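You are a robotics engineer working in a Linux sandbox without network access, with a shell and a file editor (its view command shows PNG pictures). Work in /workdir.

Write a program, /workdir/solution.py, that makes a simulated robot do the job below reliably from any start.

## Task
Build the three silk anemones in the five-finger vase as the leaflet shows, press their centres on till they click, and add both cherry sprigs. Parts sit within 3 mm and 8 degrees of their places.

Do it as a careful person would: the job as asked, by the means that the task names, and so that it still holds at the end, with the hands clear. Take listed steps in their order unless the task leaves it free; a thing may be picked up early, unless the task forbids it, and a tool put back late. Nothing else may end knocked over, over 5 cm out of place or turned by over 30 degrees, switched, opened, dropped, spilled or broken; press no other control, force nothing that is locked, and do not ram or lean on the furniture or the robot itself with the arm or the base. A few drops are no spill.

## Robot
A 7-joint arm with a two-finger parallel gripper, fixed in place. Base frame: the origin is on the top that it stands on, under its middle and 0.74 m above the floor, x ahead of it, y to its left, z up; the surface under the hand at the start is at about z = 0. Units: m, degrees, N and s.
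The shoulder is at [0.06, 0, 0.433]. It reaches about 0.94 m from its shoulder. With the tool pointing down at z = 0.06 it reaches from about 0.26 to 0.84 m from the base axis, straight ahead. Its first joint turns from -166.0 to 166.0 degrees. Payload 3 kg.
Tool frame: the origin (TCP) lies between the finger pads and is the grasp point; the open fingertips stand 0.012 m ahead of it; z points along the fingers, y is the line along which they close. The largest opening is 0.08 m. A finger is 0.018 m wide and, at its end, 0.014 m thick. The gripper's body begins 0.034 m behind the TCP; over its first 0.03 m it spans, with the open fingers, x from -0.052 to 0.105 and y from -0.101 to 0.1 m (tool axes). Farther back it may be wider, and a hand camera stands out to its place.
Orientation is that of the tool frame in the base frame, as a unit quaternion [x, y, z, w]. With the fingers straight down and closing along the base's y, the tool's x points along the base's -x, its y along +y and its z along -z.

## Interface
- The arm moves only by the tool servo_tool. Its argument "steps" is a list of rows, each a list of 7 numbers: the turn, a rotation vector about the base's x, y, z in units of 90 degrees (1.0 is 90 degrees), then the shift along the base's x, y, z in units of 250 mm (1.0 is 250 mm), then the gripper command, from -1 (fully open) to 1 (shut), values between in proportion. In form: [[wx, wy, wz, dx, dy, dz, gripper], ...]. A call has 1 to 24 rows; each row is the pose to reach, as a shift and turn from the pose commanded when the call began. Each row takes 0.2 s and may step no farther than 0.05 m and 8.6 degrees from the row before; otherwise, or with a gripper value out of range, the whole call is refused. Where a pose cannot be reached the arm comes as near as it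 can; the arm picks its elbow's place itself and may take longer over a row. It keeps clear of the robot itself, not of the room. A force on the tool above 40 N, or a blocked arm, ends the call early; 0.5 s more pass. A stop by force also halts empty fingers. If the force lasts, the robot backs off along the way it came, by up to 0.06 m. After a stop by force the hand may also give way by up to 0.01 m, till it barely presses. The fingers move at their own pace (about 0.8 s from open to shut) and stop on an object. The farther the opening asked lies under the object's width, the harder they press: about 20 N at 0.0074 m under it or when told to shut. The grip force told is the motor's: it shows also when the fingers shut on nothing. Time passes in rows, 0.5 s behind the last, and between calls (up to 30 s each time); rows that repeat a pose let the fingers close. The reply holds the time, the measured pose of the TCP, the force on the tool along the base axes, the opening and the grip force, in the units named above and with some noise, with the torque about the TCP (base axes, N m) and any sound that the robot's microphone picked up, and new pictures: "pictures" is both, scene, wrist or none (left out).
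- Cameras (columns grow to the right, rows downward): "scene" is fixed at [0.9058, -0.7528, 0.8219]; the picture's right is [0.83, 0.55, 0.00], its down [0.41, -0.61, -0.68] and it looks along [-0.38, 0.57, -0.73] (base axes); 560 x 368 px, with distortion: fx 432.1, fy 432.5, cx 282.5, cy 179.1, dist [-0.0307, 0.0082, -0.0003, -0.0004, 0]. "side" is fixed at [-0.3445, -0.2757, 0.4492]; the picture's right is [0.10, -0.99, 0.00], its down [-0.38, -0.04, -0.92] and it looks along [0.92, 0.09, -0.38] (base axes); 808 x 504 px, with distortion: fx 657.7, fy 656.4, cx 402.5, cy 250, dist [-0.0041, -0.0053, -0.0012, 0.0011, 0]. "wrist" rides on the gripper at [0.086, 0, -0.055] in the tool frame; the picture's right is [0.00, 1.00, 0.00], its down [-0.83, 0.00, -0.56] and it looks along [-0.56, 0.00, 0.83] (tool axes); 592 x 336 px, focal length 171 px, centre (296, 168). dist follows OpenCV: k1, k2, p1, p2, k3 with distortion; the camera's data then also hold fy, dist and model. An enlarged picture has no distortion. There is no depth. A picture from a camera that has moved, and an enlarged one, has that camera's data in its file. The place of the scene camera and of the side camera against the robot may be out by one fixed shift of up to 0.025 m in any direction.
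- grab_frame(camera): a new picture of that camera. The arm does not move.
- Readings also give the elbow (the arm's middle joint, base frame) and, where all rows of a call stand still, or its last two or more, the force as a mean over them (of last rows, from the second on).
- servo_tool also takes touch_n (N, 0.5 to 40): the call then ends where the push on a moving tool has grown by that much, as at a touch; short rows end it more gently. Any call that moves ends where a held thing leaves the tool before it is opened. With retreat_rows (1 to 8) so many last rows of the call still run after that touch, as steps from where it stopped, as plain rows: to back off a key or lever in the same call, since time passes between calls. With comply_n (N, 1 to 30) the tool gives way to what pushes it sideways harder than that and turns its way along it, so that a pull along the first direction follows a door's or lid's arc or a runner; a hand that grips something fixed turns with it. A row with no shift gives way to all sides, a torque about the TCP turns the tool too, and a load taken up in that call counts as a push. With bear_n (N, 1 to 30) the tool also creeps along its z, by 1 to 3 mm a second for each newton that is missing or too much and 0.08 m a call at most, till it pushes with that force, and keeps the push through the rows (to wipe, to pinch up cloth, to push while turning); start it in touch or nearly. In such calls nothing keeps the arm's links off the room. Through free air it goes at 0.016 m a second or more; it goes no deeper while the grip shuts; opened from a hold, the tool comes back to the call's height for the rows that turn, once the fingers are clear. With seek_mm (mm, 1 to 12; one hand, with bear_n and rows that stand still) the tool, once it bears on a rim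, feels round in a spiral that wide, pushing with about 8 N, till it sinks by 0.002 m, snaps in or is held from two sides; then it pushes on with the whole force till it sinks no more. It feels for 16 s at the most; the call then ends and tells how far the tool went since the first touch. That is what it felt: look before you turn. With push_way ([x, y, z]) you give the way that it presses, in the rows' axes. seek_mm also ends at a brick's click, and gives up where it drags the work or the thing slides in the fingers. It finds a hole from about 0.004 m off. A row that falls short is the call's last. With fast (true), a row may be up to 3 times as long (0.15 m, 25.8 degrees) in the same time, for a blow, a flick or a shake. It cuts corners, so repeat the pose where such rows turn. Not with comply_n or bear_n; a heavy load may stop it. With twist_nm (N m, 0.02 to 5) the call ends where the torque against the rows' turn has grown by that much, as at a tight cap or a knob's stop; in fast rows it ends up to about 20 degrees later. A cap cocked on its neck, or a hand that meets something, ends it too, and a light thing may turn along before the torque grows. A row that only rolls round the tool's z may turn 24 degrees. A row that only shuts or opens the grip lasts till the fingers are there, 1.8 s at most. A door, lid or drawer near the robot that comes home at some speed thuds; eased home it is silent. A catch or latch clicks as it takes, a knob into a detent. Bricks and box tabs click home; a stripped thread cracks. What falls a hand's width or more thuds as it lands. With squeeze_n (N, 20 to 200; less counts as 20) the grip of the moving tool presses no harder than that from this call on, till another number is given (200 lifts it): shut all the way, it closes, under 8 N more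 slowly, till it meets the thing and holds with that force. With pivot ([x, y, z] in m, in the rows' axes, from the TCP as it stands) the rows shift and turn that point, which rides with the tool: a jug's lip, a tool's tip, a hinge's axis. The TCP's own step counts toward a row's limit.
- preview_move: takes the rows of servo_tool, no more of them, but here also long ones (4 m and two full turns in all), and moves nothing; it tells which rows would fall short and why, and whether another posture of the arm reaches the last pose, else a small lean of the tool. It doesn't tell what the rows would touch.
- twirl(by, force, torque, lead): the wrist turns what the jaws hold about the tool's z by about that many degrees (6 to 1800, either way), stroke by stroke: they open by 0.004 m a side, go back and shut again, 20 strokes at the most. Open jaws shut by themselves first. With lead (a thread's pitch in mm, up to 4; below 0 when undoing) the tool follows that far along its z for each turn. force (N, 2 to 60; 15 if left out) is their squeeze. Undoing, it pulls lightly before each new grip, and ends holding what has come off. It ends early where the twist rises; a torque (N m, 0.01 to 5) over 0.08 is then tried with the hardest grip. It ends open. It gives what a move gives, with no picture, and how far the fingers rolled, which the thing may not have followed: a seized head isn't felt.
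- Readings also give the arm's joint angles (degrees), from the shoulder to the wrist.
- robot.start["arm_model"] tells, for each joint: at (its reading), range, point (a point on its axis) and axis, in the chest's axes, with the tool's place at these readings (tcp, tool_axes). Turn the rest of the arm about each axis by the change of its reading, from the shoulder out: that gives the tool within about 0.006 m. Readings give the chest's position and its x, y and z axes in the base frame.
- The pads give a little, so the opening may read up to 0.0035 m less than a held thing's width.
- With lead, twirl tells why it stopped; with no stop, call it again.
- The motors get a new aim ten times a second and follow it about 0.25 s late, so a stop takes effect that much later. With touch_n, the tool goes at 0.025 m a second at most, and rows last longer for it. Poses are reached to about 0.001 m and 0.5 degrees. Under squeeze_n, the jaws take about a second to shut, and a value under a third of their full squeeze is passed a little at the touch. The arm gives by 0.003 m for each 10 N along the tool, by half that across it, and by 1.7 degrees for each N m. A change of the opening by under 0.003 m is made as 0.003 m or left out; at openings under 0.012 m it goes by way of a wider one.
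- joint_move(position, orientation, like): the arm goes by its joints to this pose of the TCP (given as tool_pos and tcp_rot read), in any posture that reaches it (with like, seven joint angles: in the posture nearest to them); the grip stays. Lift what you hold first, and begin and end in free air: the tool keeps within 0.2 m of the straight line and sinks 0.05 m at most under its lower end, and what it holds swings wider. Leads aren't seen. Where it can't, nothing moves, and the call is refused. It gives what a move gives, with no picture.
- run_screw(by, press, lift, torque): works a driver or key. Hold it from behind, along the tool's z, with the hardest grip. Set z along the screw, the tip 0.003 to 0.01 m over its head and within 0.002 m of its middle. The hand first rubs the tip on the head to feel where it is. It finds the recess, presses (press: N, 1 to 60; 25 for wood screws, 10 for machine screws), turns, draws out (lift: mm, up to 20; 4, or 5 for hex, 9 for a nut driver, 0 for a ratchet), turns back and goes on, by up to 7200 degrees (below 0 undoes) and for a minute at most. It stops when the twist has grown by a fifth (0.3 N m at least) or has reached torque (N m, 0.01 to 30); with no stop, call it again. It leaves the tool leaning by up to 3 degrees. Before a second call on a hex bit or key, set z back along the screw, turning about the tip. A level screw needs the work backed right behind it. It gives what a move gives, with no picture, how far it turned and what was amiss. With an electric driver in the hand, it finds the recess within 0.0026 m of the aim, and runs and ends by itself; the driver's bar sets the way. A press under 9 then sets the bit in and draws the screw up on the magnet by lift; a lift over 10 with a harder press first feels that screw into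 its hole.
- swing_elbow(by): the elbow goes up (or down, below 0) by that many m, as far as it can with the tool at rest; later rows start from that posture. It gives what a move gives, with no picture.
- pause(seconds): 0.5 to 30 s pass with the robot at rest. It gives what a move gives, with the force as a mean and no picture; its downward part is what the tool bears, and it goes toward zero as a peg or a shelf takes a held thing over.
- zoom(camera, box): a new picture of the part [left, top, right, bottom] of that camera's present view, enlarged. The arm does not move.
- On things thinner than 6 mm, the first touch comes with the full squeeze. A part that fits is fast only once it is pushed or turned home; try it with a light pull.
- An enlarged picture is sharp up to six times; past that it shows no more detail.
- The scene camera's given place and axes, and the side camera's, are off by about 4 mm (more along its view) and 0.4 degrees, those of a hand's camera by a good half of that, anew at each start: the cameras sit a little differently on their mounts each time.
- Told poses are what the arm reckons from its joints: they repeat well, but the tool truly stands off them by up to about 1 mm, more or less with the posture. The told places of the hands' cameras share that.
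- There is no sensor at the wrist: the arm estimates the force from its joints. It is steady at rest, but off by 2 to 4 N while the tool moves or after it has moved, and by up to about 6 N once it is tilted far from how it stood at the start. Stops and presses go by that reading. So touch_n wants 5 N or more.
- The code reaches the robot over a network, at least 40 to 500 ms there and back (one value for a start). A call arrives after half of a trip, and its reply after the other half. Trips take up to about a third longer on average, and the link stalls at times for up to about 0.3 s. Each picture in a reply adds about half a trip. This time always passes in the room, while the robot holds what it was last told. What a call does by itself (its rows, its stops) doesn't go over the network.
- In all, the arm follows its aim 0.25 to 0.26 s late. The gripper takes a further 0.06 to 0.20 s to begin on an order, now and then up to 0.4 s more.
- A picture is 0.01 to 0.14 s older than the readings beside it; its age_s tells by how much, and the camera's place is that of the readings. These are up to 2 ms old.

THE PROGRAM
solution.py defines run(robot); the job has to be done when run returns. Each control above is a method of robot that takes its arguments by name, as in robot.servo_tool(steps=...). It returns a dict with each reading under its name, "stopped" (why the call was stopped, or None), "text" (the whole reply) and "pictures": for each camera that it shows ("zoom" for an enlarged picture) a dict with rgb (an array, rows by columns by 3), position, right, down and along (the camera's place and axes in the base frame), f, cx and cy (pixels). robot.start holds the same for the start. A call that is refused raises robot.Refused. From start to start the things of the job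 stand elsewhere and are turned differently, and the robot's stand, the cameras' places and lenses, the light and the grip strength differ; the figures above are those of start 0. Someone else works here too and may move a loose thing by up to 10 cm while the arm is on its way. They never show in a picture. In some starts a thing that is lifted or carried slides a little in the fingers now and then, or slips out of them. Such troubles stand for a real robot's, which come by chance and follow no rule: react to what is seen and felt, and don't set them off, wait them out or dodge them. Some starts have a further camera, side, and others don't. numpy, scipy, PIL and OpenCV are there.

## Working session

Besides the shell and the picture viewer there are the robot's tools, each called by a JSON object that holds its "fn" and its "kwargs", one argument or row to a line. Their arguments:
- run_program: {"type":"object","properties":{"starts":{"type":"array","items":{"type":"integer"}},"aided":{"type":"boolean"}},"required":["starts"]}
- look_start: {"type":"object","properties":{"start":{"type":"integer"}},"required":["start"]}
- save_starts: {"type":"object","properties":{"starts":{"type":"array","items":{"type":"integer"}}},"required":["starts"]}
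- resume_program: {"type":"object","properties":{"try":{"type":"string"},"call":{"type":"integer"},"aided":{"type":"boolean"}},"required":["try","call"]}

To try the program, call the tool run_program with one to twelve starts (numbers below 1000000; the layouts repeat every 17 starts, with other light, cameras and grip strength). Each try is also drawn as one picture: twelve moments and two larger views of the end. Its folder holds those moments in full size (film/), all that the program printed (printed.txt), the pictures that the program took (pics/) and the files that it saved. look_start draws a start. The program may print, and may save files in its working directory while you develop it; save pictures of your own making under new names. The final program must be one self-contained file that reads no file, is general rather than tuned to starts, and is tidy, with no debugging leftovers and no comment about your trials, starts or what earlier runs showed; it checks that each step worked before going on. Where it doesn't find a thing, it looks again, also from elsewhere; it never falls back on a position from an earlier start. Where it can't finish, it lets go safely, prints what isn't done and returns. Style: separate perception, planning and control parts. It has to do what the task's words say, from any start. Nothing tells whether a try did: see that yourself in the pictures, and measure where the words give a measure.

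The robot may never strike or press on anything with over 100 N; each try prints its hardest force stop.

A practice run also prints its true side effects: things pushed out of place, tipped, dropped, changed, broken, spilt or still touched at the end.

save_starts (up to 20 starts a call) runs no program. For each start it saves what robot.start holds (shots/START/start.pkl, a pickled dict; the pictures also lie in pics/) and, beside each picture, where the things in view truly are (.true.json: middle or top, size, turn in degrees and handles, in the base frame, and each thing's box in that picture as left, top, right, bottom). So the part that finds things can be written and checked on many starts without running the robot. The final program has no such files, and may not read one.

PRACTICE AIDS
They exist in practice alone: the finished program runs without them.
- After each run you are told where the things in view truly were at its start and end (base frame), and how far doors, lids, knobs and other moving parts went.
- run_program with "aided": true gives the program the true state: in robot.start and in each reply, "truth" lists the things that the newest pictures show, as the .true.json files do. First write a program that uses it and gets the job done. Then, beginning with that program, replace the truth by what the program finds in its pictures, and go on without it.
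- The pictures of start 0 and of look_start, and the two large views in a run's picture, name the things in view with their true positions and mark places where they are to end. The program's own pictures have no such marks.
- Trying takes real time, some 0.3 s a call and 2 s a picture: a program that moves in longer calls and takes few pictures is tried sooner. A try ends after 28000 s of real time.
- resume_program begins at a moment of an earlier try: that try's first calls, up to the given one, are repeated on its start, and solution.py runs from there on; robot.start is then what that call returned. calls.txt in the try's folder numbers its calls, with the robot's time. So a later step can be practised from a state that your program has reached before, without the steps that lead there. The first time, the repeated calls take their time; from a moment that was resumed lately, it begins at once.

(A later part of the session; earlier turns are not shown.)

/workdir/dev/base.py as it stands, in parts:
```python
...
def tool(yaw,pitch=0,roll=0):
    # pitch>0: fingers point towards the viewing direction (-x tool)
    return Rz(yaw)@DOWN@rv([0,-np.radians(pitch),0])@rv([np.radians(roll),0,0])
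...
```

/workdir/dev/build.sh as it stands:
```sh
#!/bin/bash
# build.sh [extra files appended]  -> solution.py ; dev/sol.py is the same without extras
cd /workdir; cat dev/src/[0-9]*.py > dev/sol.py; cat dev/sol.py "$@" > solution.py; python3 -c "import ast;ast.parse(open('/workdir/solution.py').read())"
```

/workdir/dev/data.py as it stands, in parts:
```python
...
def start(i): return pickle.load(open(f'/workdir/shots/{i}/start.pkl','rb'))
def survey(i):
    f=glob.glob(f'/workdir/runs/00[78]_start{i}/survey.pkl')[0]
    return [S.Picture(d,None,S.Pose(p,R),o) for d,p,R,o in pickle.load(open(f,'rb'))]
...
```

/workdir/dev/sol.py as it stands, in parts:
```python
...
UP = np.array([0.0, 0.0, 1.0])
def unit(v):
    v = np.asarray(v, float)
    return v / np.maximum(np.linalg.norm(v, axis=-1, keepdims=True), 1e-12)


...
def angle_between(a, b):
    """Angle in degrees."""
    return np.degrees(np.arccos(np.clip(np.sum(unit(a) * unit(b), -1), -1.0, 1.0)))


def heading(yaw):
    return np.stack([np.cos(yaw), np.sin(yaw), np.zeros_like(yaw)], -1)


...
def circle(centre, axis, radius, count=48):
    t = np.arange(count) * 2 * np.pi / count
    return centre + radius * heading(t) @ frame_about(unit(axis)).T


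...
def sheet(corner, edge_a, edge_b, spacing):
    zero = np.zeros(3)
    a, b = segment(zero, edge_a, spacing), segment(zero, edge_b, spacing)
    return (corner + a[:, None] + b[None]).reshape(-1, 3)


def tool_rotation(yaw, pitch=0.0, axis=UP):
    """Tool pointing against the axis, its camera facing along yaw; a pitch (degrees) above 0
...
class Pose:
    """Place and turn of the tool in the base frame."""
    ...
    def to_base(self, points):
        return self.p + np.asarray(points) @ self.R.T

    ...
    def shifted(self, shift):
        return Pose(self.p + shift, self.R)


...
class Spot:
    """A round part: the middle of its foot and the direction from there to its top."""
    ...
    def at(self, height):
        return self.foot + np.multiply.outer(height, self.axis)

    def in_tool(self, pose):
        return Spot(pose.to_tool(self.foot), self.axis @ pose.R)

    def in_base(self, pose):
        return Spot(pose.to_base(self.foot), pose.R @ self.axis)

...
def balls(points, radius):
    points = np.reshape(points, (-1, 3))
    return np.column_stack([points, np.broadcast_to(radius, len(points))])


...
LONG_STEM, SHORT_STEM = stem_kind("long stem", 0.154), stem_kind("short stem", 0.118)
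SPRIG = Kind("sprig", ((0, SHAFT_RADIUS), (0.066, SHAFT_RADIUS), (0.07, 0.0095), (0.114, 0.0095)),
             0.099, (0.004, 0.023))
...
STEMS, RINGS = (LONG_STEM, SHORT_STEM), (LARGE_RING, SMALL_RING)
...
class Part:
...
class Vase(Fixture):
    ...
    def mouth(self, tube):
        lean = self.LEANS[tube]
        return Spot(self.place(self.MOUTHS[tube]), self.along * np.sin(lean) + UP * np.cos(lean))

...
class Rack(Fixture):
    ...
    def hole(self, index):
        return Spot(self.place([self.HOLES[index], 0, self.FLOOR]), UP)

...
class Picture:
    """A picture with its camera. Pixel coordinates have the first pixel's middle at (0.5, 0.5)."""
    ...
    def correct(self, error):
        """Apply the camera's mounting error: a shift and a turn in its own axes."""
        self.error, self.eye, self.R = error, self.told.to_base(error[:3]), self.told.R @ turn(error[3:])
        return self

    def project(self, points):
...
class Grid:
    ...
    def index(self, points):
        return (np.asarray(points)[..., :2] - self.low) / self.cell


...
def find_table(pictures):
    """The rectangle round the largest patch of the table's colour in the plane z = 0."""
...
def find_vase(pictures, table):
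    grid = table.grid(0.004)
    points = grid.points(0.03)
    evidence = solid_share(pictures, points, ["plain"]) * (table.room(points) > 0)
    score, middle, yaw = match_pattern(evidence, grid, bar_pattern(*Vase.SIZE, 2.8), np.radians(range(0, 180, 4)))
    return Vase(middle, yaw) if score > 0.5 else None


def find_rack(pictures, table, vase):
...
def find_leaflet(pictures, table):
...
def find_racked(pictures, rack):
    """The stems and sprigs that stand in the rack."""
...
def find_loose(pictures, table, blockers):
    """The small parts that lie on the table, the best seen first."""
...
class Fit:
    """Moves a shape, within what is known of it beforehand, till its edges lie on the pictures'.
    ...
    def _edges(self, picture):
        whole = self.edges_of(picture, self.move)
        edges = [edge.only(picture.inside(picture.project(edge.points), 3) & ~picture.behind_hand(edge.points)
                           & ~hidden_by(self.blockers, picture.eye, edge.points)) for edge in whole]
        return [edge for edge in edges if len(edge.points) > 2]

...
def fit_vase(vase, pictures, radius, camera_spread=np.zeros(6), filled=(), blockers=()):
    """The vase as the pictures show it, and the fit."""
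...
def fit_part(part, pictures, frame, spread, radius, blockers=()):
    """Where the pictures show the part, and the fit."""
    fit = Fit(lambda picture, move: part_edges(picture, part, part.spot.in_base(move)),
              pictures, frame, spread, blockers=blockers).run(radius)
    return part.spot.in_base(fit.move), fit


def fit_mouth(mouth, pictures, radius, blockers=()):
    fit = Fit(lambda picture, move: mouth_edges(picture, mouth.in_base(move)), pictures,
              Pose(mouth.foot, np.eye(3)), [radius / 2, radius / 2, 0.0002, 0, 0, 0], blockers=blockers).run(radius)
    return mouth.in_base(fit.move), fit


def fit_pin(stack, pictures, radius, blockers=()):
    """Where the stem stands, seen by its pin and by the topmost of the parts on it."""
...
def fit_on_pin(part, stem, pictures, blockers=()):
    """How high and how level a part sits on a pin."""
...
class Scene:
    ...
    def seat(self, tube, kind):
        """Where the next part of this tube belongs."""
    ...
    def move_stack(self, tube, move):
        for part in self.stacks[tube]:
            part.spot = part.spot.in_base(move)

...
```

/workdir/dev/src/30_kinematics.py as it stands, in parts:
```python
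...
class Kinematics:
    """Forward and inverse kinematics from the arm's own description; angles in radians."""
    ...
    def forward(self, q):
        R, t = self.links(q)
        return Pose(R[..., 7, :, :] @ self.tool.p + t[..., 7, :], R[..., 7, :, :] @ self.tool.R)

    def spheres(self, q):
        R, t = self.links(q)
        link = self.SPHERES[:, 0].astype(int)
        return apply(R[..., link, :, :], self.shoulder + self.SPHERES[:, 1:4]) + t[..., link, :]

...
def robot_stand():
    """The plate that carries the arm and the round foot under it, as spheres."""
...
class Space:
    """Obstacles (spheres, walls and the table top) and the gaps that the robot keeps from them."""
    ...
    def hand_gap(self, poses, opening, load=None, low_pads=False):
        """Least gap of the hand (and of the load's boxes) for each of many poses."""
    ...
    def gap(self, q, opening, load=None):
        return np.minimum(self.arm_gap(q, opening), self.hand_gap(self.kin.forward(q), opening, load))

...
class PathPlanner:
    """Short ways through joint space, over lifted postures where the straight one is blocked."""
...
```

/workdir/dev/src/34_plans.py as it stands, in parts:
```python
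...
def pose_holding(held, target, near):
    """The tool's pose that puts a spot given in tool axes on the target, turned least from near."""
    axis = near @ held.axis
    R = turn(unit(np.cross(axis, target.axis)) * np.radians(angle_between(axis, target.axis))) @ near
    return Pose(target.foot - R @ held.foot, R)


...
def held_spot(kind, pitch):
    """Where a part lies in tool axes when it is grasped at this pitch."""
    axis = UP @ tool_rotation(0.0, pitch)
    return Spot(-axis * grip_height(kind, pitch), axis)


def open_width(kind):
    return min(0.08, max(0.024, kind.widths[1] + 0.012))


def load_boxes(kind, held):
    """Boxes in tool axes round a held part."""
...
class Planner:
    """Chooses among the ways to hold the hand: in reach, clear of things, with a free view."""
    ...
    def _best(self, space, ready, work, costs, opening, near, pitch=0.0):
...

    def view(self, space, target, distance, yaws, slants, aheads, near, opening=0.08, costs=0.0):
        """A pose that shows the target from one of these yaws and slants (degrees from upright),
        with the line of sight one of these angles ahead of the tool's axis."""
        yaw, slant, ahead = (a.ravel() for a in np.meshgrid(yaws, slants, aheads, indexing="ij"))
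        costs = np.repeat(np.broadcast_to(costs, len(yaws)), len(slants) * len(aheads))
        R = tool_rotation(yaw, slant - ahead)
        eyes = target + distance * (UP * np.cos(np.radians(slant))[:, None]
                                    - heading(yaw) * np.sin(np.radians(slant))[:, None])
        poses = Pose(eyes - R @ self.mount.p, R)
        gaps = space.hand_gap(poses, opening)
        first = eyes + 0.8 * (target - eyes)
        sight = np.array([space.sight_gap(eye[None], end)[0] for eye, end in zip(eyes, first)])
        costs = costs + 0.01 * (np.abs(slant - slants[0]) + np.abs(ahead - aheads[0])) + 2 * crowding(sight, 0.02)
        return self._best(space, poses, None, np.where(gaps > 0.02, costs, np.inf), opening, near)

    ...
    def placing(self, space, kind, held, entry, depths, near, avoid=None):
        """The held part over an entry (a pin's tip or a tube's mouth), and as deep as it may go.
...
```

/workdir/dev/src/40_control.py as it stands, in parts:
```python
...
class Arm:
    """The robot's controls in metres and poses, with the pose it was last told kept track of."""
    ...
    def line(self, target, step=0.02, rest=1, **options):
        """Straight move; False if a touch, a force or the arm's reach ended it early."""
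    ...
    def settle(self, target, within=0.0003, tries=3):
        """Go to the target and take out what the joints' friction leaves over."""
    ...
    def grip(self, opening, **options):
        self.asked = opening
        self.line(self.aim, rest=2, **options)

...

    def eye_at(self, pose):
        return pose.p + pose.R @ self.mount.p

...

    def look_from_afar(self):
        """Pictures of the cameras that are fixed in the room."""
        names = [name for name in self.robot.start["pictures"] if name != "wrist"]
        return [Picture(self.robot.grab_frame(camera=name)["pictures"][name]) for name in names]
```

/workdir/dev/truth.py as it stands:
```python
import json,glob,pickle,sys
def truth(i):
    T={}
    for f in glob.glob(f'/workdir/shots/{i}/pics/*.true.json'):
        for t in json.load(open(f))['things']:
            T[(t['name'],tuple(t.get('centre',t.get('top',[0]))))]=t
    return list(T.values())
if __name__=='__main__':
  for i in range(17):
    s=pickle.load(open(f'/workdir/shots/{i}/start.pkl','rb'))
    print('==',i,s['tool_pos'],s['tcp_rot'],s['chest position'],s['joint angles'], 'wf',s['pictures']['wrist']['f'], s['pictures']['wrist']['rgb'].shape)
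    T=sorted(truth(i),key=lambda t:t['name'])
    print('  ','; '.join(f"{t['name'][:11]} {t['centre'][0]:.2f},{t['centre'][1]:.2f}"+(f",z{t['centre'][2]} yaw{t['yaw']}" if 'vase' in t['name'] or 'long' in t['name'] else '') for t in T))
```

```bash
cd /workdir/dev; cat > src/50_task.py <<'E'


# ======================================================================================
# The job
# ======================================================================================

class Trouble(Exception):
    """A step didn't work out."""


class Dropped(Trouble):
    """The held part has left the fingers."""


FLOWERS = {0: "red", 4: "blue", 2: "white"}    # tube and colour; the tall middle one is dressed last
STEPS = ([(2, LONG_STEM, None), (0, SHORT_STEM, None), (4, SHORT_STEM, None)]
         + [(tube, kind, colour if kind in RINGS else None)
            for kind in (CALYX, LARGE_RING, SMALL_RING, CENTRE) for tube, colour in FLOWERS.items()]
         + [(1, SPRIG, None), (3, SPRIG, None)])
PITCHES = (0, -10, 10, -20, -30, 20, -40, -50)


class Job:
    def __init__(self, robot):
        self.arm, self.kin = Arm(robot), Kinematics(robot.start)
        self.planner = Planner(self.kin, self.arm.mount)
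        self.scene = Scene(find_table([Picture(data) for data in robot.start["pictures"].values()]))
        self.part = self.held = None     # what the fingers hold, and its spot in tool axes

    # ---- moving ----

    def space(self, without=()):
        return Space(self.kin, self.scene.spheres(without), self.scene.walls())

    def check_hold(self):
        if self.part is not None and self.arm.opening < self.part.kind.widths[0]:
            raise Dropped(f"the {self.part} left the fingers")

    def travel(self, plan, space=None):
        arm = self.arm
        load = None if self.part is None else load_boxes(self.part.kind, self.held)
        way = PathPlanner(space or self.space(), arm.opening, load).plan(arm.q, plan.q)
        if way is None:
            raise Trouble("no free way for the arm")
        for q in way:
            arrived = arm.joint_move(self.kin.forward(q), q)
            self.check_hold()
            if not arrived:
                raise Trouble("the arm was stopped on its way")

    # ---- looking round ----

    def overview(self):
        """Pictures of the whole table from high above."""
        table, arm, pictures = self.scene.table, self.arm, []
        walls = [(table.place(0.0, side * table.half[1]), -side * table.across) for side in (1, -1)]
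        walls = [wall for wall in walls if Space(self.kin, robot_stand(), [wall]).gap(arm.q[None], 0.08)[0] > 0]
        lid = sheet(table.place(*-table.half) + UP * 0.2, table.along * 2 * table.half[0],
                    table.across * 2 * table.half[1], 0.08)
        lid = lid[np.linalg.norm((lid - self.kin.shoulder)[:, :2], axis=1) > 0.2]
        space = Space(self.kin, np.vstack([robot_stand(), balls(lid, 0.06)]), walls)
        outward = np.sign(table.along @ (table.middle - self.kin.shoulder))
        for place in np.array([(0, 1), (1, 1), (1, -1), (0, -1), (-1, -1), (-1, 1)]) * outward:
            target = table.place(*(place * table.half * [0.6, 0.5]))
            plan = self.planner.overhead(space, table.place(*(place * table.half * [0.5, 0.3])), target,
                                         table.along * outward, arm.q)
            if plan:
                self.travel(plan, space)
                pictures.append(arm.look_ahead(target))
        return pictures

    def look_round(self):
        scene = self.scene
        pictures = self.overview()
        scene.table = find_table(pictures)
        scene.leaflet, scene.vase = find_leaflet(pictures, scene.table), find_vase(pictures, scene.table)
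        scene.rack = rack = find_rack(pictures, scene.table, scene.vase)
        scene.loose = [Part(LONG_STEM, "green", rack.hole(index)) for index in range(5)]
        self.calibrate()
        for picture in pictures:
            picture.correct(self.arm.camera_error)
        scene.leaflet = find_leaflet(pictures, scene.table)
        scene.rack = find_rack(pictures, scene.table, scene.vase)
        loose = find_loose(pictures, scene.table, scene.spheres())
        scene.loose = self.look_at_rack() + loose

    def calibrate(self):
        """Find the vase's exact place, and how the hand's camera sits, from several sides."""
        arm, vase, space, pictures = self.arm, self.scene.vase, self.space(), []
        target = vase.mouth(2).foot
        for side in range(4):
            spread = np.radians([0, -15, 15, -30, 30])
            plan = self.planner.view(space, target, 0.15, vase.yaw + np.pi / 4 + side * np.pi / 2 + spread,
                                     [35, 25, 15], [35, 25], arm.q, costs=np.abs(spread))
            if plan:
                self.travel(plan, space)
                pictures.append(arm.look(vase.spheres()[-70:, :3]))
        vase, fit = fit_vase(vase, pictures, 0.012, np.array([0.003] * 3 + [0.3] * 3))
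        arm.camera_error = fit.camera_error
        self.scene.vase = vase

    def look_at_rack(self):
        rack, arm, space = self.scene.rack, self.arm, self.space()
        spread = np.radians([0, -20, 20, -40, 40])
        yaws = np.concatenate([rack.yaw + side * np.pi / 2 + spread for side in (1, -1)])
        plan = self.planner.view(space, rack.place([0, 0, 0.08]), 0.27, yaws, [40, 30], [30, 20, 40], arm.q,
                                 costs=np.tile(np.abs(spread), 2))
        self.travel(plan, space)
        picture = arm.look(rack.place([(s, 0, z) for s in (-0.11, 0.11) for z in (0.0, 0.17)]))
        return find_racked([picture], rack)

    # ---- picking up ----

    def look_at(self, kind, spot, margin, low=0.0):
        return self.arm.look(np.vstack([circle(spot.at(height), spot.axis, kind.radius + margin, 8)
                                        for height in (low - margin / 2, kind.height + margin / 2)]))

    def measure(self, part, radius):
        """Look at a part that stands on the table or in the rack; False if it isn't there."""
        picture = self.look_at(part.kind, part.spot, radius, part.sunk)
        lean = 1.5 if part.sunk else 0.0
        spot, fit = fit_part(part, [picture], Pose(part.spot.at(part.sunk), np.eye(3)),
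                             [radius / 2, radius / 2, 0.0002, lean, lean, 0], radius, self.scene.spheres([part]))
        if fit.support > 0.3:
            part.spot = spot
        return fit.support > 0.3

    def pick(self, part, plan):
        arm, kind = self.arm, part.kind
        arm.grip(open_width(kind))
        self.travel(plan)
        if not self.measure(part, 0.012):
            raise Trouble(f"the {part} isn't where it was")
        held = held_spot(kind, plan.pitch)
        back = plan.ready.p - plan.work.p
        grasp = pose_holding(held, part.spot, plan.work.R)
        arm.line(grasp.shifted(back * 0.6), rest=0)
        if not arm.line(grasp, touch_n=8):
            raise Trouble(f"the hand met something on its way to the {part}")
        if not self.measure(part, 0.004):
            raise Trouble(f"the {part} isn't between the fingers")
        arm.settle(pose_holding(held, part.spot, plan.work.R))
        arm.grip(0.0)
        if not kind.widths[0] < arm.opening < kind.widths[1]:
            raise Trouble(f"the fingers didn't get the {part}")
        self.part, self.held = part, part.spot.in_tool(arm.pose)
        self.scene.loose.remove(part)
        arm.line(arm.aim.shifted(back), step=0.01)
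        self.check_hold()

    # ---- putting in place ----

    def entry(self, tube):
        stack = self.scene.stacks[tube]
        if not stack:
            return self.scene.vase.mouth(tube)
        return Spot(stack[0].spot.at(stack[0].kind.height), stack[0].spot.axis)

    def plan_placing(self, tube, kind, held):
        entry, stack = self.entry(tube), self.scene.stacks[tube]
        home = (entry.foot - self.scene.seat(tube, kind).foot) @ entry.axis
        least = 0.012 if not stack else 0.0045 if kind is CENTRE else 0.006
        wait = -0.025 if stack else -0.018
        return self.planner.placing(self.space(stack[:1]), kind, held, entry, (wait, least, home), self.arm.q)

    def measure_held(self):
        part, pose = self.part, self.arm.pose
        part.spot, part.sunk = self.held.in_base(pose), 0.0
        picture = self.look_at(part.kind, part.spot, 0.006)
        spot, fit = fit_part(part, [picture], pose, [0.002, 0.0007, 0.001, 1.5, 4, 0], 0.006)
        if fit.support < 0.3:
            raise Trouble(f"the {part} doesn't sit well in the fingers")
        self.held = spot.in_tool(pose)

    def measure_entry(self, tube):
        scene, stack, entry = self.scene, self.scene.stacks[tube], self.entry(tube)
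        blockers = scene.spheres(stack + [scene.vase])
        if self.part is not None:
            blockers = np.vstack([blockers, self.part.spheres()])
        if stack:
            picture = self.arm.look(np.vstack([circle(entry.at(z), entry.axis, 0.018, 8) for z in (0.004, -0.035)]))
            spot, fit = fit_pin(stack, [picture], 0.005, blockers)
        else:
            picture = self.arm.look(circle(entry.foot, entry.axis, 0.025, 8))
            spot, fit = fit_mouth(entry, [picture], 0.005, blockers)
        if fit.support < 0.3:
            raise Trouble("the vase isn't where it was")
        if not stack:
            return spot
        scene.move_stack(tube, fit.move)
        return self.entry(tube)

    def place(self, tube):
        arm, part, scene = self.arm, self.part, self.scene
        plan = self.plan_placing(tube, part.kind, self.held)
        if plan is None:
            raise Trouble(f"no way to put the {part} in place")
        depth = (self.entry(tube).foot - plan.work.to_base(self.held.foot)) @ self.entry(tube).axis
        self.travel(plan)
        self.measure_held()
        entry = self.measure_entry(tube)
        level = pose_holding(self.held, entry, arm.pose.R)
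        arm.settle(level.shifted(entry.axis * 0.003))
        home = (entry.foot - scene.seat(tube, part.kind).foot) @ entry.axis
        extra = 0.03 if not scene.stacks[tube] and part.kind in STEMS else 0.002 if depth > home - 0.0005 else 0
        arm.line(arm.aim.shifted(-entry.axis * (0.003 + depth + extra)), step=0.004, touch_n=7)
        self.check_hold()
        part.spot = self.held.in_base(arm.pose)
        reached = (entry.foot - part.spot.foot) @ entry.axis
        print("DEPTH", part, tube, round(reached * 1000, 1), round(depth * 1000, 1), round(home * 1000, 1))
        self.look_at(part.kind, part.spot, 0.008)
        if reached < min(depth, 0.015) - 0.002:
            arm.line(level.shifted(entry.axis * 0.025))
            raise Trouble(f"the {part} didn't go on")
        arm.grip(open_width(part.kind))
        self.part = self.held = None
        stack = scene.stacks[tube]
        part.spot = scene.seat(tube, part.kind) if stack else Spot(entry.at(-reached), entry.axis)
        part.sunk = 0.0 if stack else reached + 0.001
        stack.append(part)
        arm.line(arm.aim.shifted(entry.axis * 0.045), step=0.015)
        if len(stack) > 1:
            if part.kind is not CENTRE:
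                self.measure_entry(tube)
            spot, fit = fit_on_pin(part, stack[0], [self.look_at(part.kind, part.spot, 0.01)])
            print("SEAT", round((spot.foot - part.spot.foot) @ entry.axis * 1000, 2), angle_between(spot.axis, entry.axis).round(1))
        if part.kind is CENTRE:
            self.press(tube)

    def press(self, tube):
        arm, centre = self.arm, self.scene.stacks[tube][-1]
        arm.grip(0.0)
        tips = Spot(np.array([0, 0, 0.012]), -UP)
        top = pose_holding(tips, Spot(centre.spot.at(CENTRE.height), centre.spot.axis), arm.pose.R)
        arm.settle(top.shifted(centre.spot.axis * 0.01))
        arm.heard = ""
        for force in (6, 10, 10):
            arm.line(top.shifted(-centre.spot.axis * 0.012), step=0.003, touch_n=force)
            print("PRESS", force, ((arm.pose.p - top.p) @ centre.spot.axis * 1000).round(2), arm.force, arm.text)
            if "click" in arm.heard:
                break
        arm.line(top.shifted(centre.spot.axis * 0.04))
        spot, fit = fit_on_pin(centre, self.scene.stacks[tube][0], [self.look_at(CENTRE, centre.spot, 0.01)])
        print("SEAT", round((spot.foot - centre.spot.foot) @ centre.spot.axis * 1000, 2))

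    def do_step(self, tube, kind, colour):
        parts = [part for part in self.scene.loose if part.kind is kind and colour in (None, part.colour)]
        for pitch in PITCHES:
            if not self.plan_placing(tube, kind, held_spot(kind, pitch)):
                continue
            plans = [(self.planner.grasp(self.space([part]), part, pitch, self.arm.q), part) for part in parts]
            plans = [pair for pair in plans if pair[0]]
            if plans:
                plan, part = min(plans, key=lambda pair: pair[0].cost)
                self.pick(part, plan)
                return self.place(tube)
        raise Trouble(f"no way to take the {kind.name}")

    def run(self):
        self.look_round()
        for step in STEPS:
            self.do_step(*step)


def run(robot):
    Job(robot).run()
E
python3 - <<'E'
s=open('src/34_plans.py').read()
s=s.replace('''    def view(self''','''    def overhead(self, space, under, target, outward, near):
        """The camera high over a place, or as near it as the arm reaches well, aimed at the target
        with the picture's long side along outward."""
        rel = (under - self.kin.shoulder) * [1, 1, 0]
        aside = rel - outward * (rel @ outward)
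        rel = aside + outward * max(rel @ outward, np.sqrt(max(0.3 ** 2 - aside @ aside, 0)))
        under = self.kin.shoulder * [1, 1, 0] + unit(rel) * min(np.linalg.norm(rel), 0.6)
        yaw = np.arctan2(outward[1], outward[0]) + np.radians([90, -90, 90, -90])
        eyes = under + np.outer([0.47, 0.47, 0.52, 0.52], UP)
        sight = target - eyes
        R = tool_rotation(yaw, np.degrees(np.arctan2(np.sum(sight * heading(yaw), 1), -sight[:, 2])) - 20)
        poses = Pose(eyes - R @ self.mount.p, R)
        return self._best(space, poses, None, np.where(space.hand_gap(poses, 0.08) > 0.02, 0.0, np.inf), 0.08, near)

    def view(self''')
open('src/34_plans.py','w').write(s)
s=open('src/40_control.py').read()
a=s.index("    def eye_at"); b=s.index("    def look_from_afar")
s=s[:a]+'''    def _pixels(self, points):
        self.lens.told = Pose(self.pose.to_base(self.mount.p), self.pose.R @ self.mount.R)
        return np.clip(self.lens.correct(self.camera_error).project(points), 0, self.lens.size)

    def _zoom(self, middle, factor):
        half = self.lens.size / factor / 2
        middle = np.clip(middle, half, self.lens.size - half)
        reply = self.robot.zoom(camera="wrist", box=[float(x) for x in (*(middle - half), *(middle + half))])
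        return Picture(reply["pictures"]["zoom"], self.camera_error, self.pose, self.opening)

    def look(self, points):
        """A picture of the hand's camera, enlarged so far as these points stay in it."""
        uv = self._pixels(points)
        factor = (self.lens.size / np.maximum(np.ptp(uv, axis=0), 1)).min()
        return self._zoom((uv.min(0) + uv.max(0)) / 2, np.clip(factor, 1.05, 6.0))

    def look_ahead(self, target):
        """All that the hand's camera sees short of the fingers, round the target."""
        return self._zoom([self._pixels(target)[0], 0.0], 1.56)

'''+s[b:]
open('src/40_control.py','w').write(s)
E
cat > dbg.py <<'E'


# ---------------- development hooks ----------------
import pickle as _pk, time as _t, traceback as _tb, re as _re, sys as _sys
np.set_printoptions(precision=2, suppress=True, linewidth=200)
_N = {'pic': 0, 'call': 0, 'job': None}
def _log(*a): print(f"[{_N['call']}]", *a)
_zoom0 = Arm._zoom
def _zoom1(self, *a):
    p = _zoom0(self, *a); _N['pic'] += 1; _N['call'] += 1; p.n = _N['pic']
    d = dict(p.data); d['rgb'] = cv2.imencode('.png', np.asarray(d['rgb']))[1]
    _pk.dump((d, p.tool.p, p.tool.R, p.opening, p.error), open(f"p{p.n:03d}.pkl", 'wb'))
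    return p
Arm._zoom = _zoom1
_read0 = Arm._read
def _read1(self, r):
    _read0(self, r); _N['call'] += 1; _N['truth'] = r.get('truth') or _N.get('truth')
    t = r['text']
    rest = [l for l in t.split('\n') if not _re.match(r'(clock|tool_pos|tcp_rot|contact_force|moment|grip_width|gripper_force|joint angles|elbow|chest)', l) and l.strip()]
    if rest and _N['call'] > 1: _log('   ~', ' | '.join(rest)[:260], 'F', self.force)
Arm._read = _read1
_run0 = Fit.run
def _run1(self, radius):
    _run0(self, radius)
    who = _sys._getframe(1).f_code.co_name + '<' + _sys._getframe(2).f_code.co_name
    x = self.x * self.spread
    _log('  fit', who, [getattr(p, 'n', 0) for p in self.pictures], 'sup %.2f vis %.2f' % (self.support, self.visible), x[:3] * 1e3, np.degrees(x[3:6]), *((x[6:9] * 1e3, np.degrees(x[9:])) if self.spread[6:].any() else ()))
    for p in self.pictures:
        im = p.rgb.copy()
        for e in self._edges(p):
            for u, v in p.project(e.points): cv2.circle(im, (int(u), int(v)), 0, (255, 0, 255) if e.rough else (255, 255, 0), -1)
        cv2.putText(im, f"{getattr(p, 'n', 0)} {who} {self.support:.2f}", (4, 328), 0, 0.5, (255, 255, 0), 1)
        cv2.imwrite(f"f{getattr(p, 'n', 0):03d}.png", im[:, :, ::-1])
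    return self
Fit.run = _run1
def _wrap(name, before=None, after=None):
    f = getattr(Job, name, None)
    if f is None: return
    def g(self, *a, **k):
        if before: _log(name, before(self, *a, **k))
        try: r = f(self, *a, **k)
        except Trouble as e:
            if not getattr(e, 'seen', 0): _log('!!', name, type(e).__name__, e); e.seen = 1
            raise
        if after: _log(name, '->', after(self, r))
        return r
    setattr(Job, name, g)
def _state(self, *a):
    _pk.dump(_dump(self), open(f"state{_N['call']:04d}.pkl", 'wb'))
    return f"{a[0]} {a[1].name} {a[2]} cpu {_t.process_time():.0f}"
def _dump(j):
    s = j.scene
    P = lambda p: (p.kind.name, p.colour, p.spot.foot, p.spot.axis, p.sunk)
    return dict(table=vars(s.table), **{k: getattr(s, k) and (getattr(s, k).middle, getattr(s, k).yaw) for k in ('vase', 'rack', 'leaflet')},
                loose=[P(p) for p in s.loose], stacks=[[P(p) for p in st] for st in s.stacks], err=j.arm.camera_error, q=j.arm.q)
_wrap('do_step', _state)
_wrap('look_round', None, lambda j, r: '; '.join(f"{p} {p.spot.foot[:2]*1e3}" for p in j.scene.loose) + f" vase {j.scene.vase}")
_wrap('pick', lambda j, p, plan, *a: f"{p} {p.spot.foot*1e3} pitch {plan.pitch} cost {plan.cost:.2f} q {np.degrees(plan.q).round()}", lambda j, r: j.held and f"w {j.arm.opening*1e3:.1f} held {j.held.foot*1e3} {j.held.axis}")
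_wrap('measure_held', None, lambda j, r: f"w {j.arm.opening*1e3:.1f} held {j.held.foot*1e3} {j.held.axis} q {np.degrees(j.arm.q).round()}")
for _n in ('place', 'press', 'travel', 'put_down', 'search', 'recover'): _wrap(_n)
_runjob = run
def run(robot):
    try: _runjob(robot)
    except Exception: print(_tb.format_exc()[-900:])
E
./build.sh dev/dbg.py; cat > fake.py <<'E'
"""Dry run of the start: kinematic fake robot that replays survey pictures."""
from data import *
import time
class Fake:
    class Refused(Exception): pass
    def __init__(s,i): s.start=start(i); s.o=dict(s.start); s.P=survey(i); s.k=0
    def joint_move(s,position,orientation,like):
        s.o=dict(s.o); s.o.update({'tool_pos':position,'tcp_rot':orientation,'joint angles':like}); return s.o
    def zoom(s,camera,box): s.k+=1; return {'pictures':{'zoom':s.P[(s.k-1)%6].data}}
def make(i):
    """A job whose scene comes from the stored survey, with the rack's things from the truth."""
    f=Fake(i); j=S.Job(f); P=f.P; s=j.scene; s.table=S.find_table(P); s.leaflet=S.find_leaflet(P,s.table); s.vase=S.find_vase(P,s.table); s.rack=S.find_rack(P,s.table,s.vase)
    K={'long flower stem':S.LONG_STEM,'short flower stem':S.SHORT_STEM,'cherry blossom sprig':S.SPRIG}
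    s.loose=[S.Part(K[o['name']],'green',S.Spot(np.array([*o['centre'][:2],0.006]),S.UP),0.018) for o in truth(i) if o['name'] in K]
    s.loose+=S.find_loose(P,s.table,s.spheres()); return j
if __name__=='__main__':
  for i in (map(int,sys.argv[1:]) if sys.argv[1:] else range(17)):
    j=make(i); s=j.scene; out=[]; t=time.time(); j.overview()
    for tube,kind,colour in S.STEPS:
        parts=[p for p in s.loose if p.kind is kind and colour in (None,p.colour)]; done=False; why=''
        for pitch in S.PITCHES:
            pl=j.plan_placing(tube,kind,S.held_spot(kind,pitch))
            if not pl: why+='p'; continue
            plans=[x for x in [(j.planner.grasp(j.space([p]),p,pitch,j.arm.q),p) for p in parts] if x[0]]
            if not plans: why+='g'; continue
            plan,part=min(plans,key=lambda x:x[0].cost)
            try:
                j.arm.opening=S.open_width(kind); j.travel(plan); s.loose.remove(part); j.part,j.held=part,S.held_spot(kind,pitch); j.arm.opening=np.mean(kind.widths); j.travel(pl)
            except S.Trouble as e: why+='NOWAY'
            d=(j.entry(tube).foot-pl.work.to_base(S.held_spot(kind,pitch).foot))@j.entry(tube).axis
            j.part=j.held=None; part.spot=s.seat(tube,kind); s.stacks[tube].append(part); done=True
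            out.append(f"{kind.name[:2]}{tube}"+(f"/{pitch}{why}" if why else '')+f"({plan.cost:.0f},{pl.cost:.0f}"+(f",d{d*1e3:.0f})" if kind in(S.SPRIG,) or (i==2) else ')')); break
        if not done:
            out.append(f"{kind.name[:2]}{tube} FAIL {why} {[p.spot.foot.round(2) for p in parts]}")
            if parts: part=parts[0]; s.loose.remove(part); part.spot=s.seat(tube,kind); s.stacks[tube].append(part)
    print(i,f"{time.time()-t:.0f}s",len(s.loose),' '.join(out),flush=True)
E
python3 fake.py 2 0 1 8
```

```text
2 28s 0 lo2(3,1,d35) sh0(3,1,d35) sh4(3,1,d35) ca0(0,0,d27) ca4(1,0,d27) ca2/-40gggggg(3,0,d27) la0(0,0,d17) la4(0,0,d17) la2(0,0,d17) sm0(0,2,d6) sm4(3,3,d6) sm2(0,2,d6) ce0/-40pppppp(0,3,d4) ce4/-40pppppp(0,3,d4) ce2/-40pppppp(0,3,d5) sp1(1,3,d23) sp3(3,4,d35)
0 28s 0 lo2(1,1) sh0(2,1) sh4(3,2) ca0(1,0) ca4(1,1) ca2/-10g(1,0) la0(0,0) la4(0,1) la2(0,0) sm0/-20ggg(1,2) sm4(0,3) sm2(0,2) ce0/-40pppppp(0,3) ce4/-40pppppp(0,3) ce2/-40pppppp(0,3) sp1(0,3,d12) sp3/0NOWAY(1,4,d18)
1 28s 0 lo2(0,1) sh0(0,1) sh4(0,1) ca0(0,0) ca4(0,1) ca2/-10g(2,0) la0/10gg(4,0) la4(0,0) la2/-40gggggg(2,0) sm0(0,2) sm4(2,3) sm2(0,2) ce0/-40pppppp(0,3) ce4/-40pppppp(0,3) ce2 FAIL ppppppgg [array([ 0.68, -0.17,  0.  ])] sp1(0,3,d23) sp3/0NOWAY(0,4,d12)
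8 27s 0 lo2(3,1) sh0/0NOWAY(3,3) sh4(4,1) ca0(0,2) ca4(3,0) ca2/-50ggggggg(1,0) la0(0,2) la4(1,0) la2(3,0) sm0(1,4) sm4/-10g(0,2) sm2(1,2) ce0/-40pppppp(0,3) ce4/-40pppppp(0,3) ce2/-40pppppp(1,3) sp1(1,3,d23) sp3(3,3,d23)
```

```bash
cd /workdir; ls; ls dev dev/src; wc -l dev/src/*.py; cat dev/build.sh
```

```text
dev
pics
runs
shots
solution.py
start0
dev:
a.py
ba1.pkl
ba1.py
base.py
build.sh
data.py
dbg.py
err2.npy
fake.py
geo.py
kin.py
m.png
m1.png
meas.py
mont.py
ortho.py
scenes_a.png
scenes_b.png
sol.py
src
t_surv.py
t_survey.py
truth.py

dev/src:
00_head.py
10_geometry.py
15_things.py
20_pictures.py
22_survey.py
24_fit.py
26_parts.py
30_kinematics.py
34_plans.py
40_control.py
50_task.py
   11 dev/src/00_head.py
   94 dev/src/10_geometry.py
  159 dev/src/15_things.py
  177 dev/src/20_pictures.py
  181 dev/src/22_survey.py
  225 dev/src/24_fit.py
  133 dev/src/26_parts.py
  337 dev/src/30_kinematics.py
  144 dev/src/34_plans.py
  115 dev/src/40_control.py
  266 dev/src/50_task.py
 1842 total
#!/bin/bash
# build.sh [extra files appended]  -> solution.py ; dev/sol.py is the same without extras
cd /workdir; cat dev/src/[0-9]*.py > dev/sol.py; cat dev/sol.py "$@" > solution.py; python3 -c "import ast;ast.parse(open('/workdir/solution.py').read())"
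```

```bash
cd /workdir; cat dev/src/00_head.py dev/src/10_geometry.py dev/src/15_things.py
```

```text
"""Builds three silk anemones and two cherry sprigs in a five-finger vase."""
from dataclasses import dataclass, field, replace
from functools import cached_property

import cv2
import numpy as np
from numpy.lib.stride_tricks import sliding_window_view
from scipy import ndimage
from scipy.optimize import least_squares, minimize
from scipy.sparse.csgraph import dijkstra
from scipy.spatial.transform import Rotation

# ======================================================================================
# Geometry
# ======================================================================================

UP = np.array([0.0, 0.0, 1.0])


def unit(v):
    v = np.asarray(v, float)
    return v / np.maximum(np.linalg.norm(v, axis=-1, keepdims=True), 1e-12)


def turn(rotvec):
    return Rotation.from_rotvec(rotvec).as_matrix()


def rotvec_of(matrix):
    return Rotation.from_matrix(matrix).as_rotvec()


def angle_between(a, b):
    """Angle in degrees."""
    return np.degrees(np.arccos(np.clip(np.sum(unit(a) * unit(b), -1), -1.0, 1.0)))


def heading(yaw):
    return np.stack([np.cos(yaw), np.sin(yaw), np.zeros_like(yaw)], -1)


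def frame_about(axis):
    """Rotation that takes the base's z to this axis by the shortest way."""
    side = np.cross(UP, axis)
    if np.linalg.norm(side) < 1e-9:
        return np.eye(3) if axis[2] > 0 else np.diag([1.0, -1.0, -1.0])
    return turn(unit(side) * np.radians(angle_between(UP, axis)))


def circle(centre, axis, radius, count=48):
    t = np.arange(count) * 2 * np.pi / count
    return centre + radius * heading(t) @ frame_about(unit(axis)).T


def segment(a, b, spacing):
    count = max(2, int(np.ceil(np.linalg.norm(np.subtract(b, a)) / spacing)) + 1)
    return np.linspace(a, b, count)


def sheet(corner, edge_a, edge_b, spacing):
    zero = np.zeros(3)
    a, b = segment(zero, edge_a, spacing), segment(zero, edge_b, spacing)
    return (corner + a[:, None] + b[None]).reshape(-1, 3)


def tool_rotation(yaw, pitch=0.0, axis=UP):
    """Tool pointing against the axis, its camera facing along yaw; a pitch (degrees) above 0
    swings the fingers the way the camera faces."""
    yaw, pitch = np.broadcast_arrays(np.asarray(yaw, float), np.radians(pitch))
    spin = turn(yaw.reshape(-1, 1) * UP)
    lean = turn(pitch.reshape(-1, 1) * np.array([0.0, -1.0, 0.0]))
    result = frame_about(axis) @ spin @ np.diag([-1.0, 1.0, -1.0]) @ lean
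    return result.reshape(yaw.shape + (3, 3))


@dataclass
class Pose:
    """Place and turn of the tool in the base frame."""
    p: np.ndarray
    R: np.ndarray

    def to_base(self, points):
        return self.p + np.asarray(points) @ self.R.T

    def to_tool(self, points):
        return (np.asarray(points) - self.p) @ self.R

    def shifted(self, shift):
        return Pose(self.p + shift, self.R)


@dataclass
class Spot:
    """A round part: the middle of its foot and the direction from there to its top."""
    foot: np.ndarray
    axis: np.ndarray

    def at(self, height):
        return self.foot + np.multiply.outer(height, self.axis)

    def in_tool(self, pose):
        return Spot(pose.to_tool(self.foot), self.axis @ pose.R)

    def in_base(self, pose):
        return Spot(pose.to_base(self.foot), pose.R @ self.axis)

# ======================================================================================
# The things of the job: their shapes, and what is known of where they are
# ======================================================================================

def balls(points, radius):
    points = np.reshape(points, (-1, 3))
    return np.column_stack([points, np.broadcast_to(radius, len(points))])


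@dataclass(frozen=True, eq=False)
class Kind:
    """A round part; its outline is a list of (height, radius) from the foot up."""
    name: str
    outline: tuple
    hold: float              # the height on it to which the fingertips reach
    widths: tuple            # the least and the most that the grip reads on it
    rise: float = 0.0        # how much it adds to the stack on a pin

    @property
    def height(self):
        return self.outline[-1][0]

    @property
    def radius(self):
        return max(radius for _, radius in self.outline)

    def radius_at(self, height):
        return np.interp(height, *np.transpose(self.outline))

    @cached_property
    def spheres(self):
        """Spheres that cover the part as it stands at the origin."""
        found = []
        for height in np.linspace(0.001, self.height - 0.001, int(self.height / 0.004) + 2):
            radius = self.radius_at(height)
            if radius < 0.005:
                found.append(balls(UP * height, radius))
            else:
                found.append(balls(circle(UP * height, UP, radius - 0.001, int(radius / 0.0008)), 0.0015))
        return np.vstack(found)


PIN_LENGTH, PIN_RADIUS, COLLAR_RADIUS, SHAFT_RADIUS = 0.0266, 0.0028, 0.0068, 0.0035


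def stem_kind(name, length):
    seat = length - PIN_LENGTH
    return Kind(name, ((0, SHAFT_RADIUS), (seat - 0.0084, SHAFT_RADIUS), (seat - 0.0024, COLLAR_RADIUS),
                       (seat, COLLAR_RADIUS), (seat + 1e-5, PIN_RADIUS), (length - 0.003, PIN_RADIUS),
                       (length, 0.00135)), seat + 0.002, (0.001, 0.009))


LONG_STEM, SHORT_STEM = stem_kind("long stem", 0.154), stem_kind("short stem", 0.118)
SPRIG = Kind("sprig", ((0, SHAFT_RADIUS), (0.066, SHAFT_RADIUS), (0.07, 0.0095), (0.114, 0.0095)),
             0.099, (0.004, 0.023))
CALYX = Kind("calyx", ((0, 0.01), (0.01, 0.0137)), 0.002, (0.021, 0.031), 0.01)
LARGE_RING = Kind("large ring", ((0, 0.013), (0.006, 0.022), (0.013, 0.028), (0.018, 0.03)),
                  0.005, (0.05, 0.064), 0.0036)
SMALL_RING = Kind("small ring", ((0, 0.012), (0.006, 0.018), (0.012, 0.0215), (0.016, 0.0225)),
                  0.0095, (0.037, 0.049), 0.0036)
CENTRE = Kind("centre", ((0, 0.0085), (0.012, 0.0088), (0.014, 0.0086), (0.016, 0.0078), (0.018, 0.0062),
                         (0.019, 0.0044), (0.02, 0.0015)), 0.008, (0.012, 0.021), 0.02)
HUB_RADIUS, HOLE_RADIUS = 0.0105, 0.0032
STEMS, RINGS = (LONG_STEM, SHORT_STEM), (LARGE_RING, SMALL_RING)


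@dataclass(eq=False)
class Part:
    kind: Kind
    colour: str
    spot: Spot
    sunk: float = 0.0        # how much of its foot is hidden in the rack or the vase

    def __str__(self):
        return f"{self.colour} {self.kind.name}" if self.kind in RINGS else self.kind.name

    @property
    def middle(self):
        return self.spot.at(self.kind.height / 2)

    def spheres(self):
        local = self.kind.spheres
        return balls(self.spot.foot + local[:, :3] @ frame_about(self.spot.axis).T, local[:, 3])


@dataclass
class Fixture:
    """Something that stands on the table: its middle there and the heading of its long side."""
    middle: np.ndarray
    yaw: float

    @property
    def along(self):
        return heading(self.yaw)

    @property
    def across(self):
        return heading(self.yaw + np.pi / 2)

    def place(self, local):
        return self.middle + np.asarray(local) @ np.stack([self.along, self.across, UP])

    def local(self, points):
        return (points - self.middle) @ np.stack([self.along, self.across, UP], 1)

    def spheres(self):
        local = self.shape()
        return balls(self.place(local[:, :3]), local[:, 3])


class Vase(Fixture):
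    SIZE = (0.22, 0.076)
    MOUTHS = np.array([(-0.0839, 0, 0.07605), (-0.0418, 0, 0.0769), (0, 0, 0.0772),
                       (0.0418, 0, 0.0769), (0.0839, 0, 0.07605)])
    LEANS = np.radians([-15.2, -7.5, 0.0, 7.5, 15.2])
    RIM_RADIUS, FUNNEL_RADIUS, BORE_RADIUS, FUNNEL_DEPTH = 0.0115, 0.0066, 0.00407, 0.0026
    DEPTH = 0.035

    def mouth(self, tube):
        lean = self.LEANS[tube]
        return Spot(self.place(self.MOUTHS[tube]), self.along * np.sin(lean) + UP * np.cos(lean))

    @classmethod
    def shape(cls):
        found = [balls(segment([-0.06, 0, 0.02], [0.06, 0, 0.02], 0.012), 0.039),
                 balls([(-0.082, 0, 0.024), (0.082, 0, 0.024)], 0.031)]
        for tube in range(5):
            mouth = cls(np.zeros(3), 0.0).mouth(tube)
            found += [balls(mouth.at(np.array([-0.012, -0.02, -0.028])), 0.0125),
                      balls(circle(mouth.at(-0.002), mouth.axis, 0.01, 12), 0.0025)]
        return np.vstack(found)


class Rack(Fixture):
    SIZE, HEIGHT, FLOOR = (0.222, 0.044), 0.024, 0.006
    HOLES = np.arange(-2, 3) * 0.044

    def hole(self, index):
        return Spot(self.place([self.HOLES[index], 0, self.FLOOR]), UP)

    @classmethod
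    def shape(cls):
        length, width = np.subtract(cls.SIZE, 0.008)
        top = sheet(np.array([-length / 2, -width / 2, cls.HEIGHT - 0.004]), [length, 0, 0], [0, width, 0], 0.009)
        return np.vstack([balls(top, 0.006), balls(segment([-0.09, 0, 0.003], [0.09, 0, 0.003], 0.012), 0.023)])


class Leaflet(Fixture):
    """Its middle is that of the front edge; it leans back towards across."""
    WIDTH, DEPTH, TOP = 0.422, 0.19, np.array([0.0, 0.151, 0.265])

    @classmethod
    def shape(cls):
        left, width = np.array([0.008 - cls.WIDTH / 2, 0.01, -0.005]), [cls.WIDTH - 0.016, 0, 0]
        back = left + [0, cls.DEPTH - 0.02, 0]
        return np.vstack([balls(sheet(left, width, cls.TOP, 0.02), 0.016),
                          balls(sheet(back, width, left + cls.TOP - back, 0.03), 0.02),
                          balls(sheet(left, width, back - left, 0.025), 0.016)])
```

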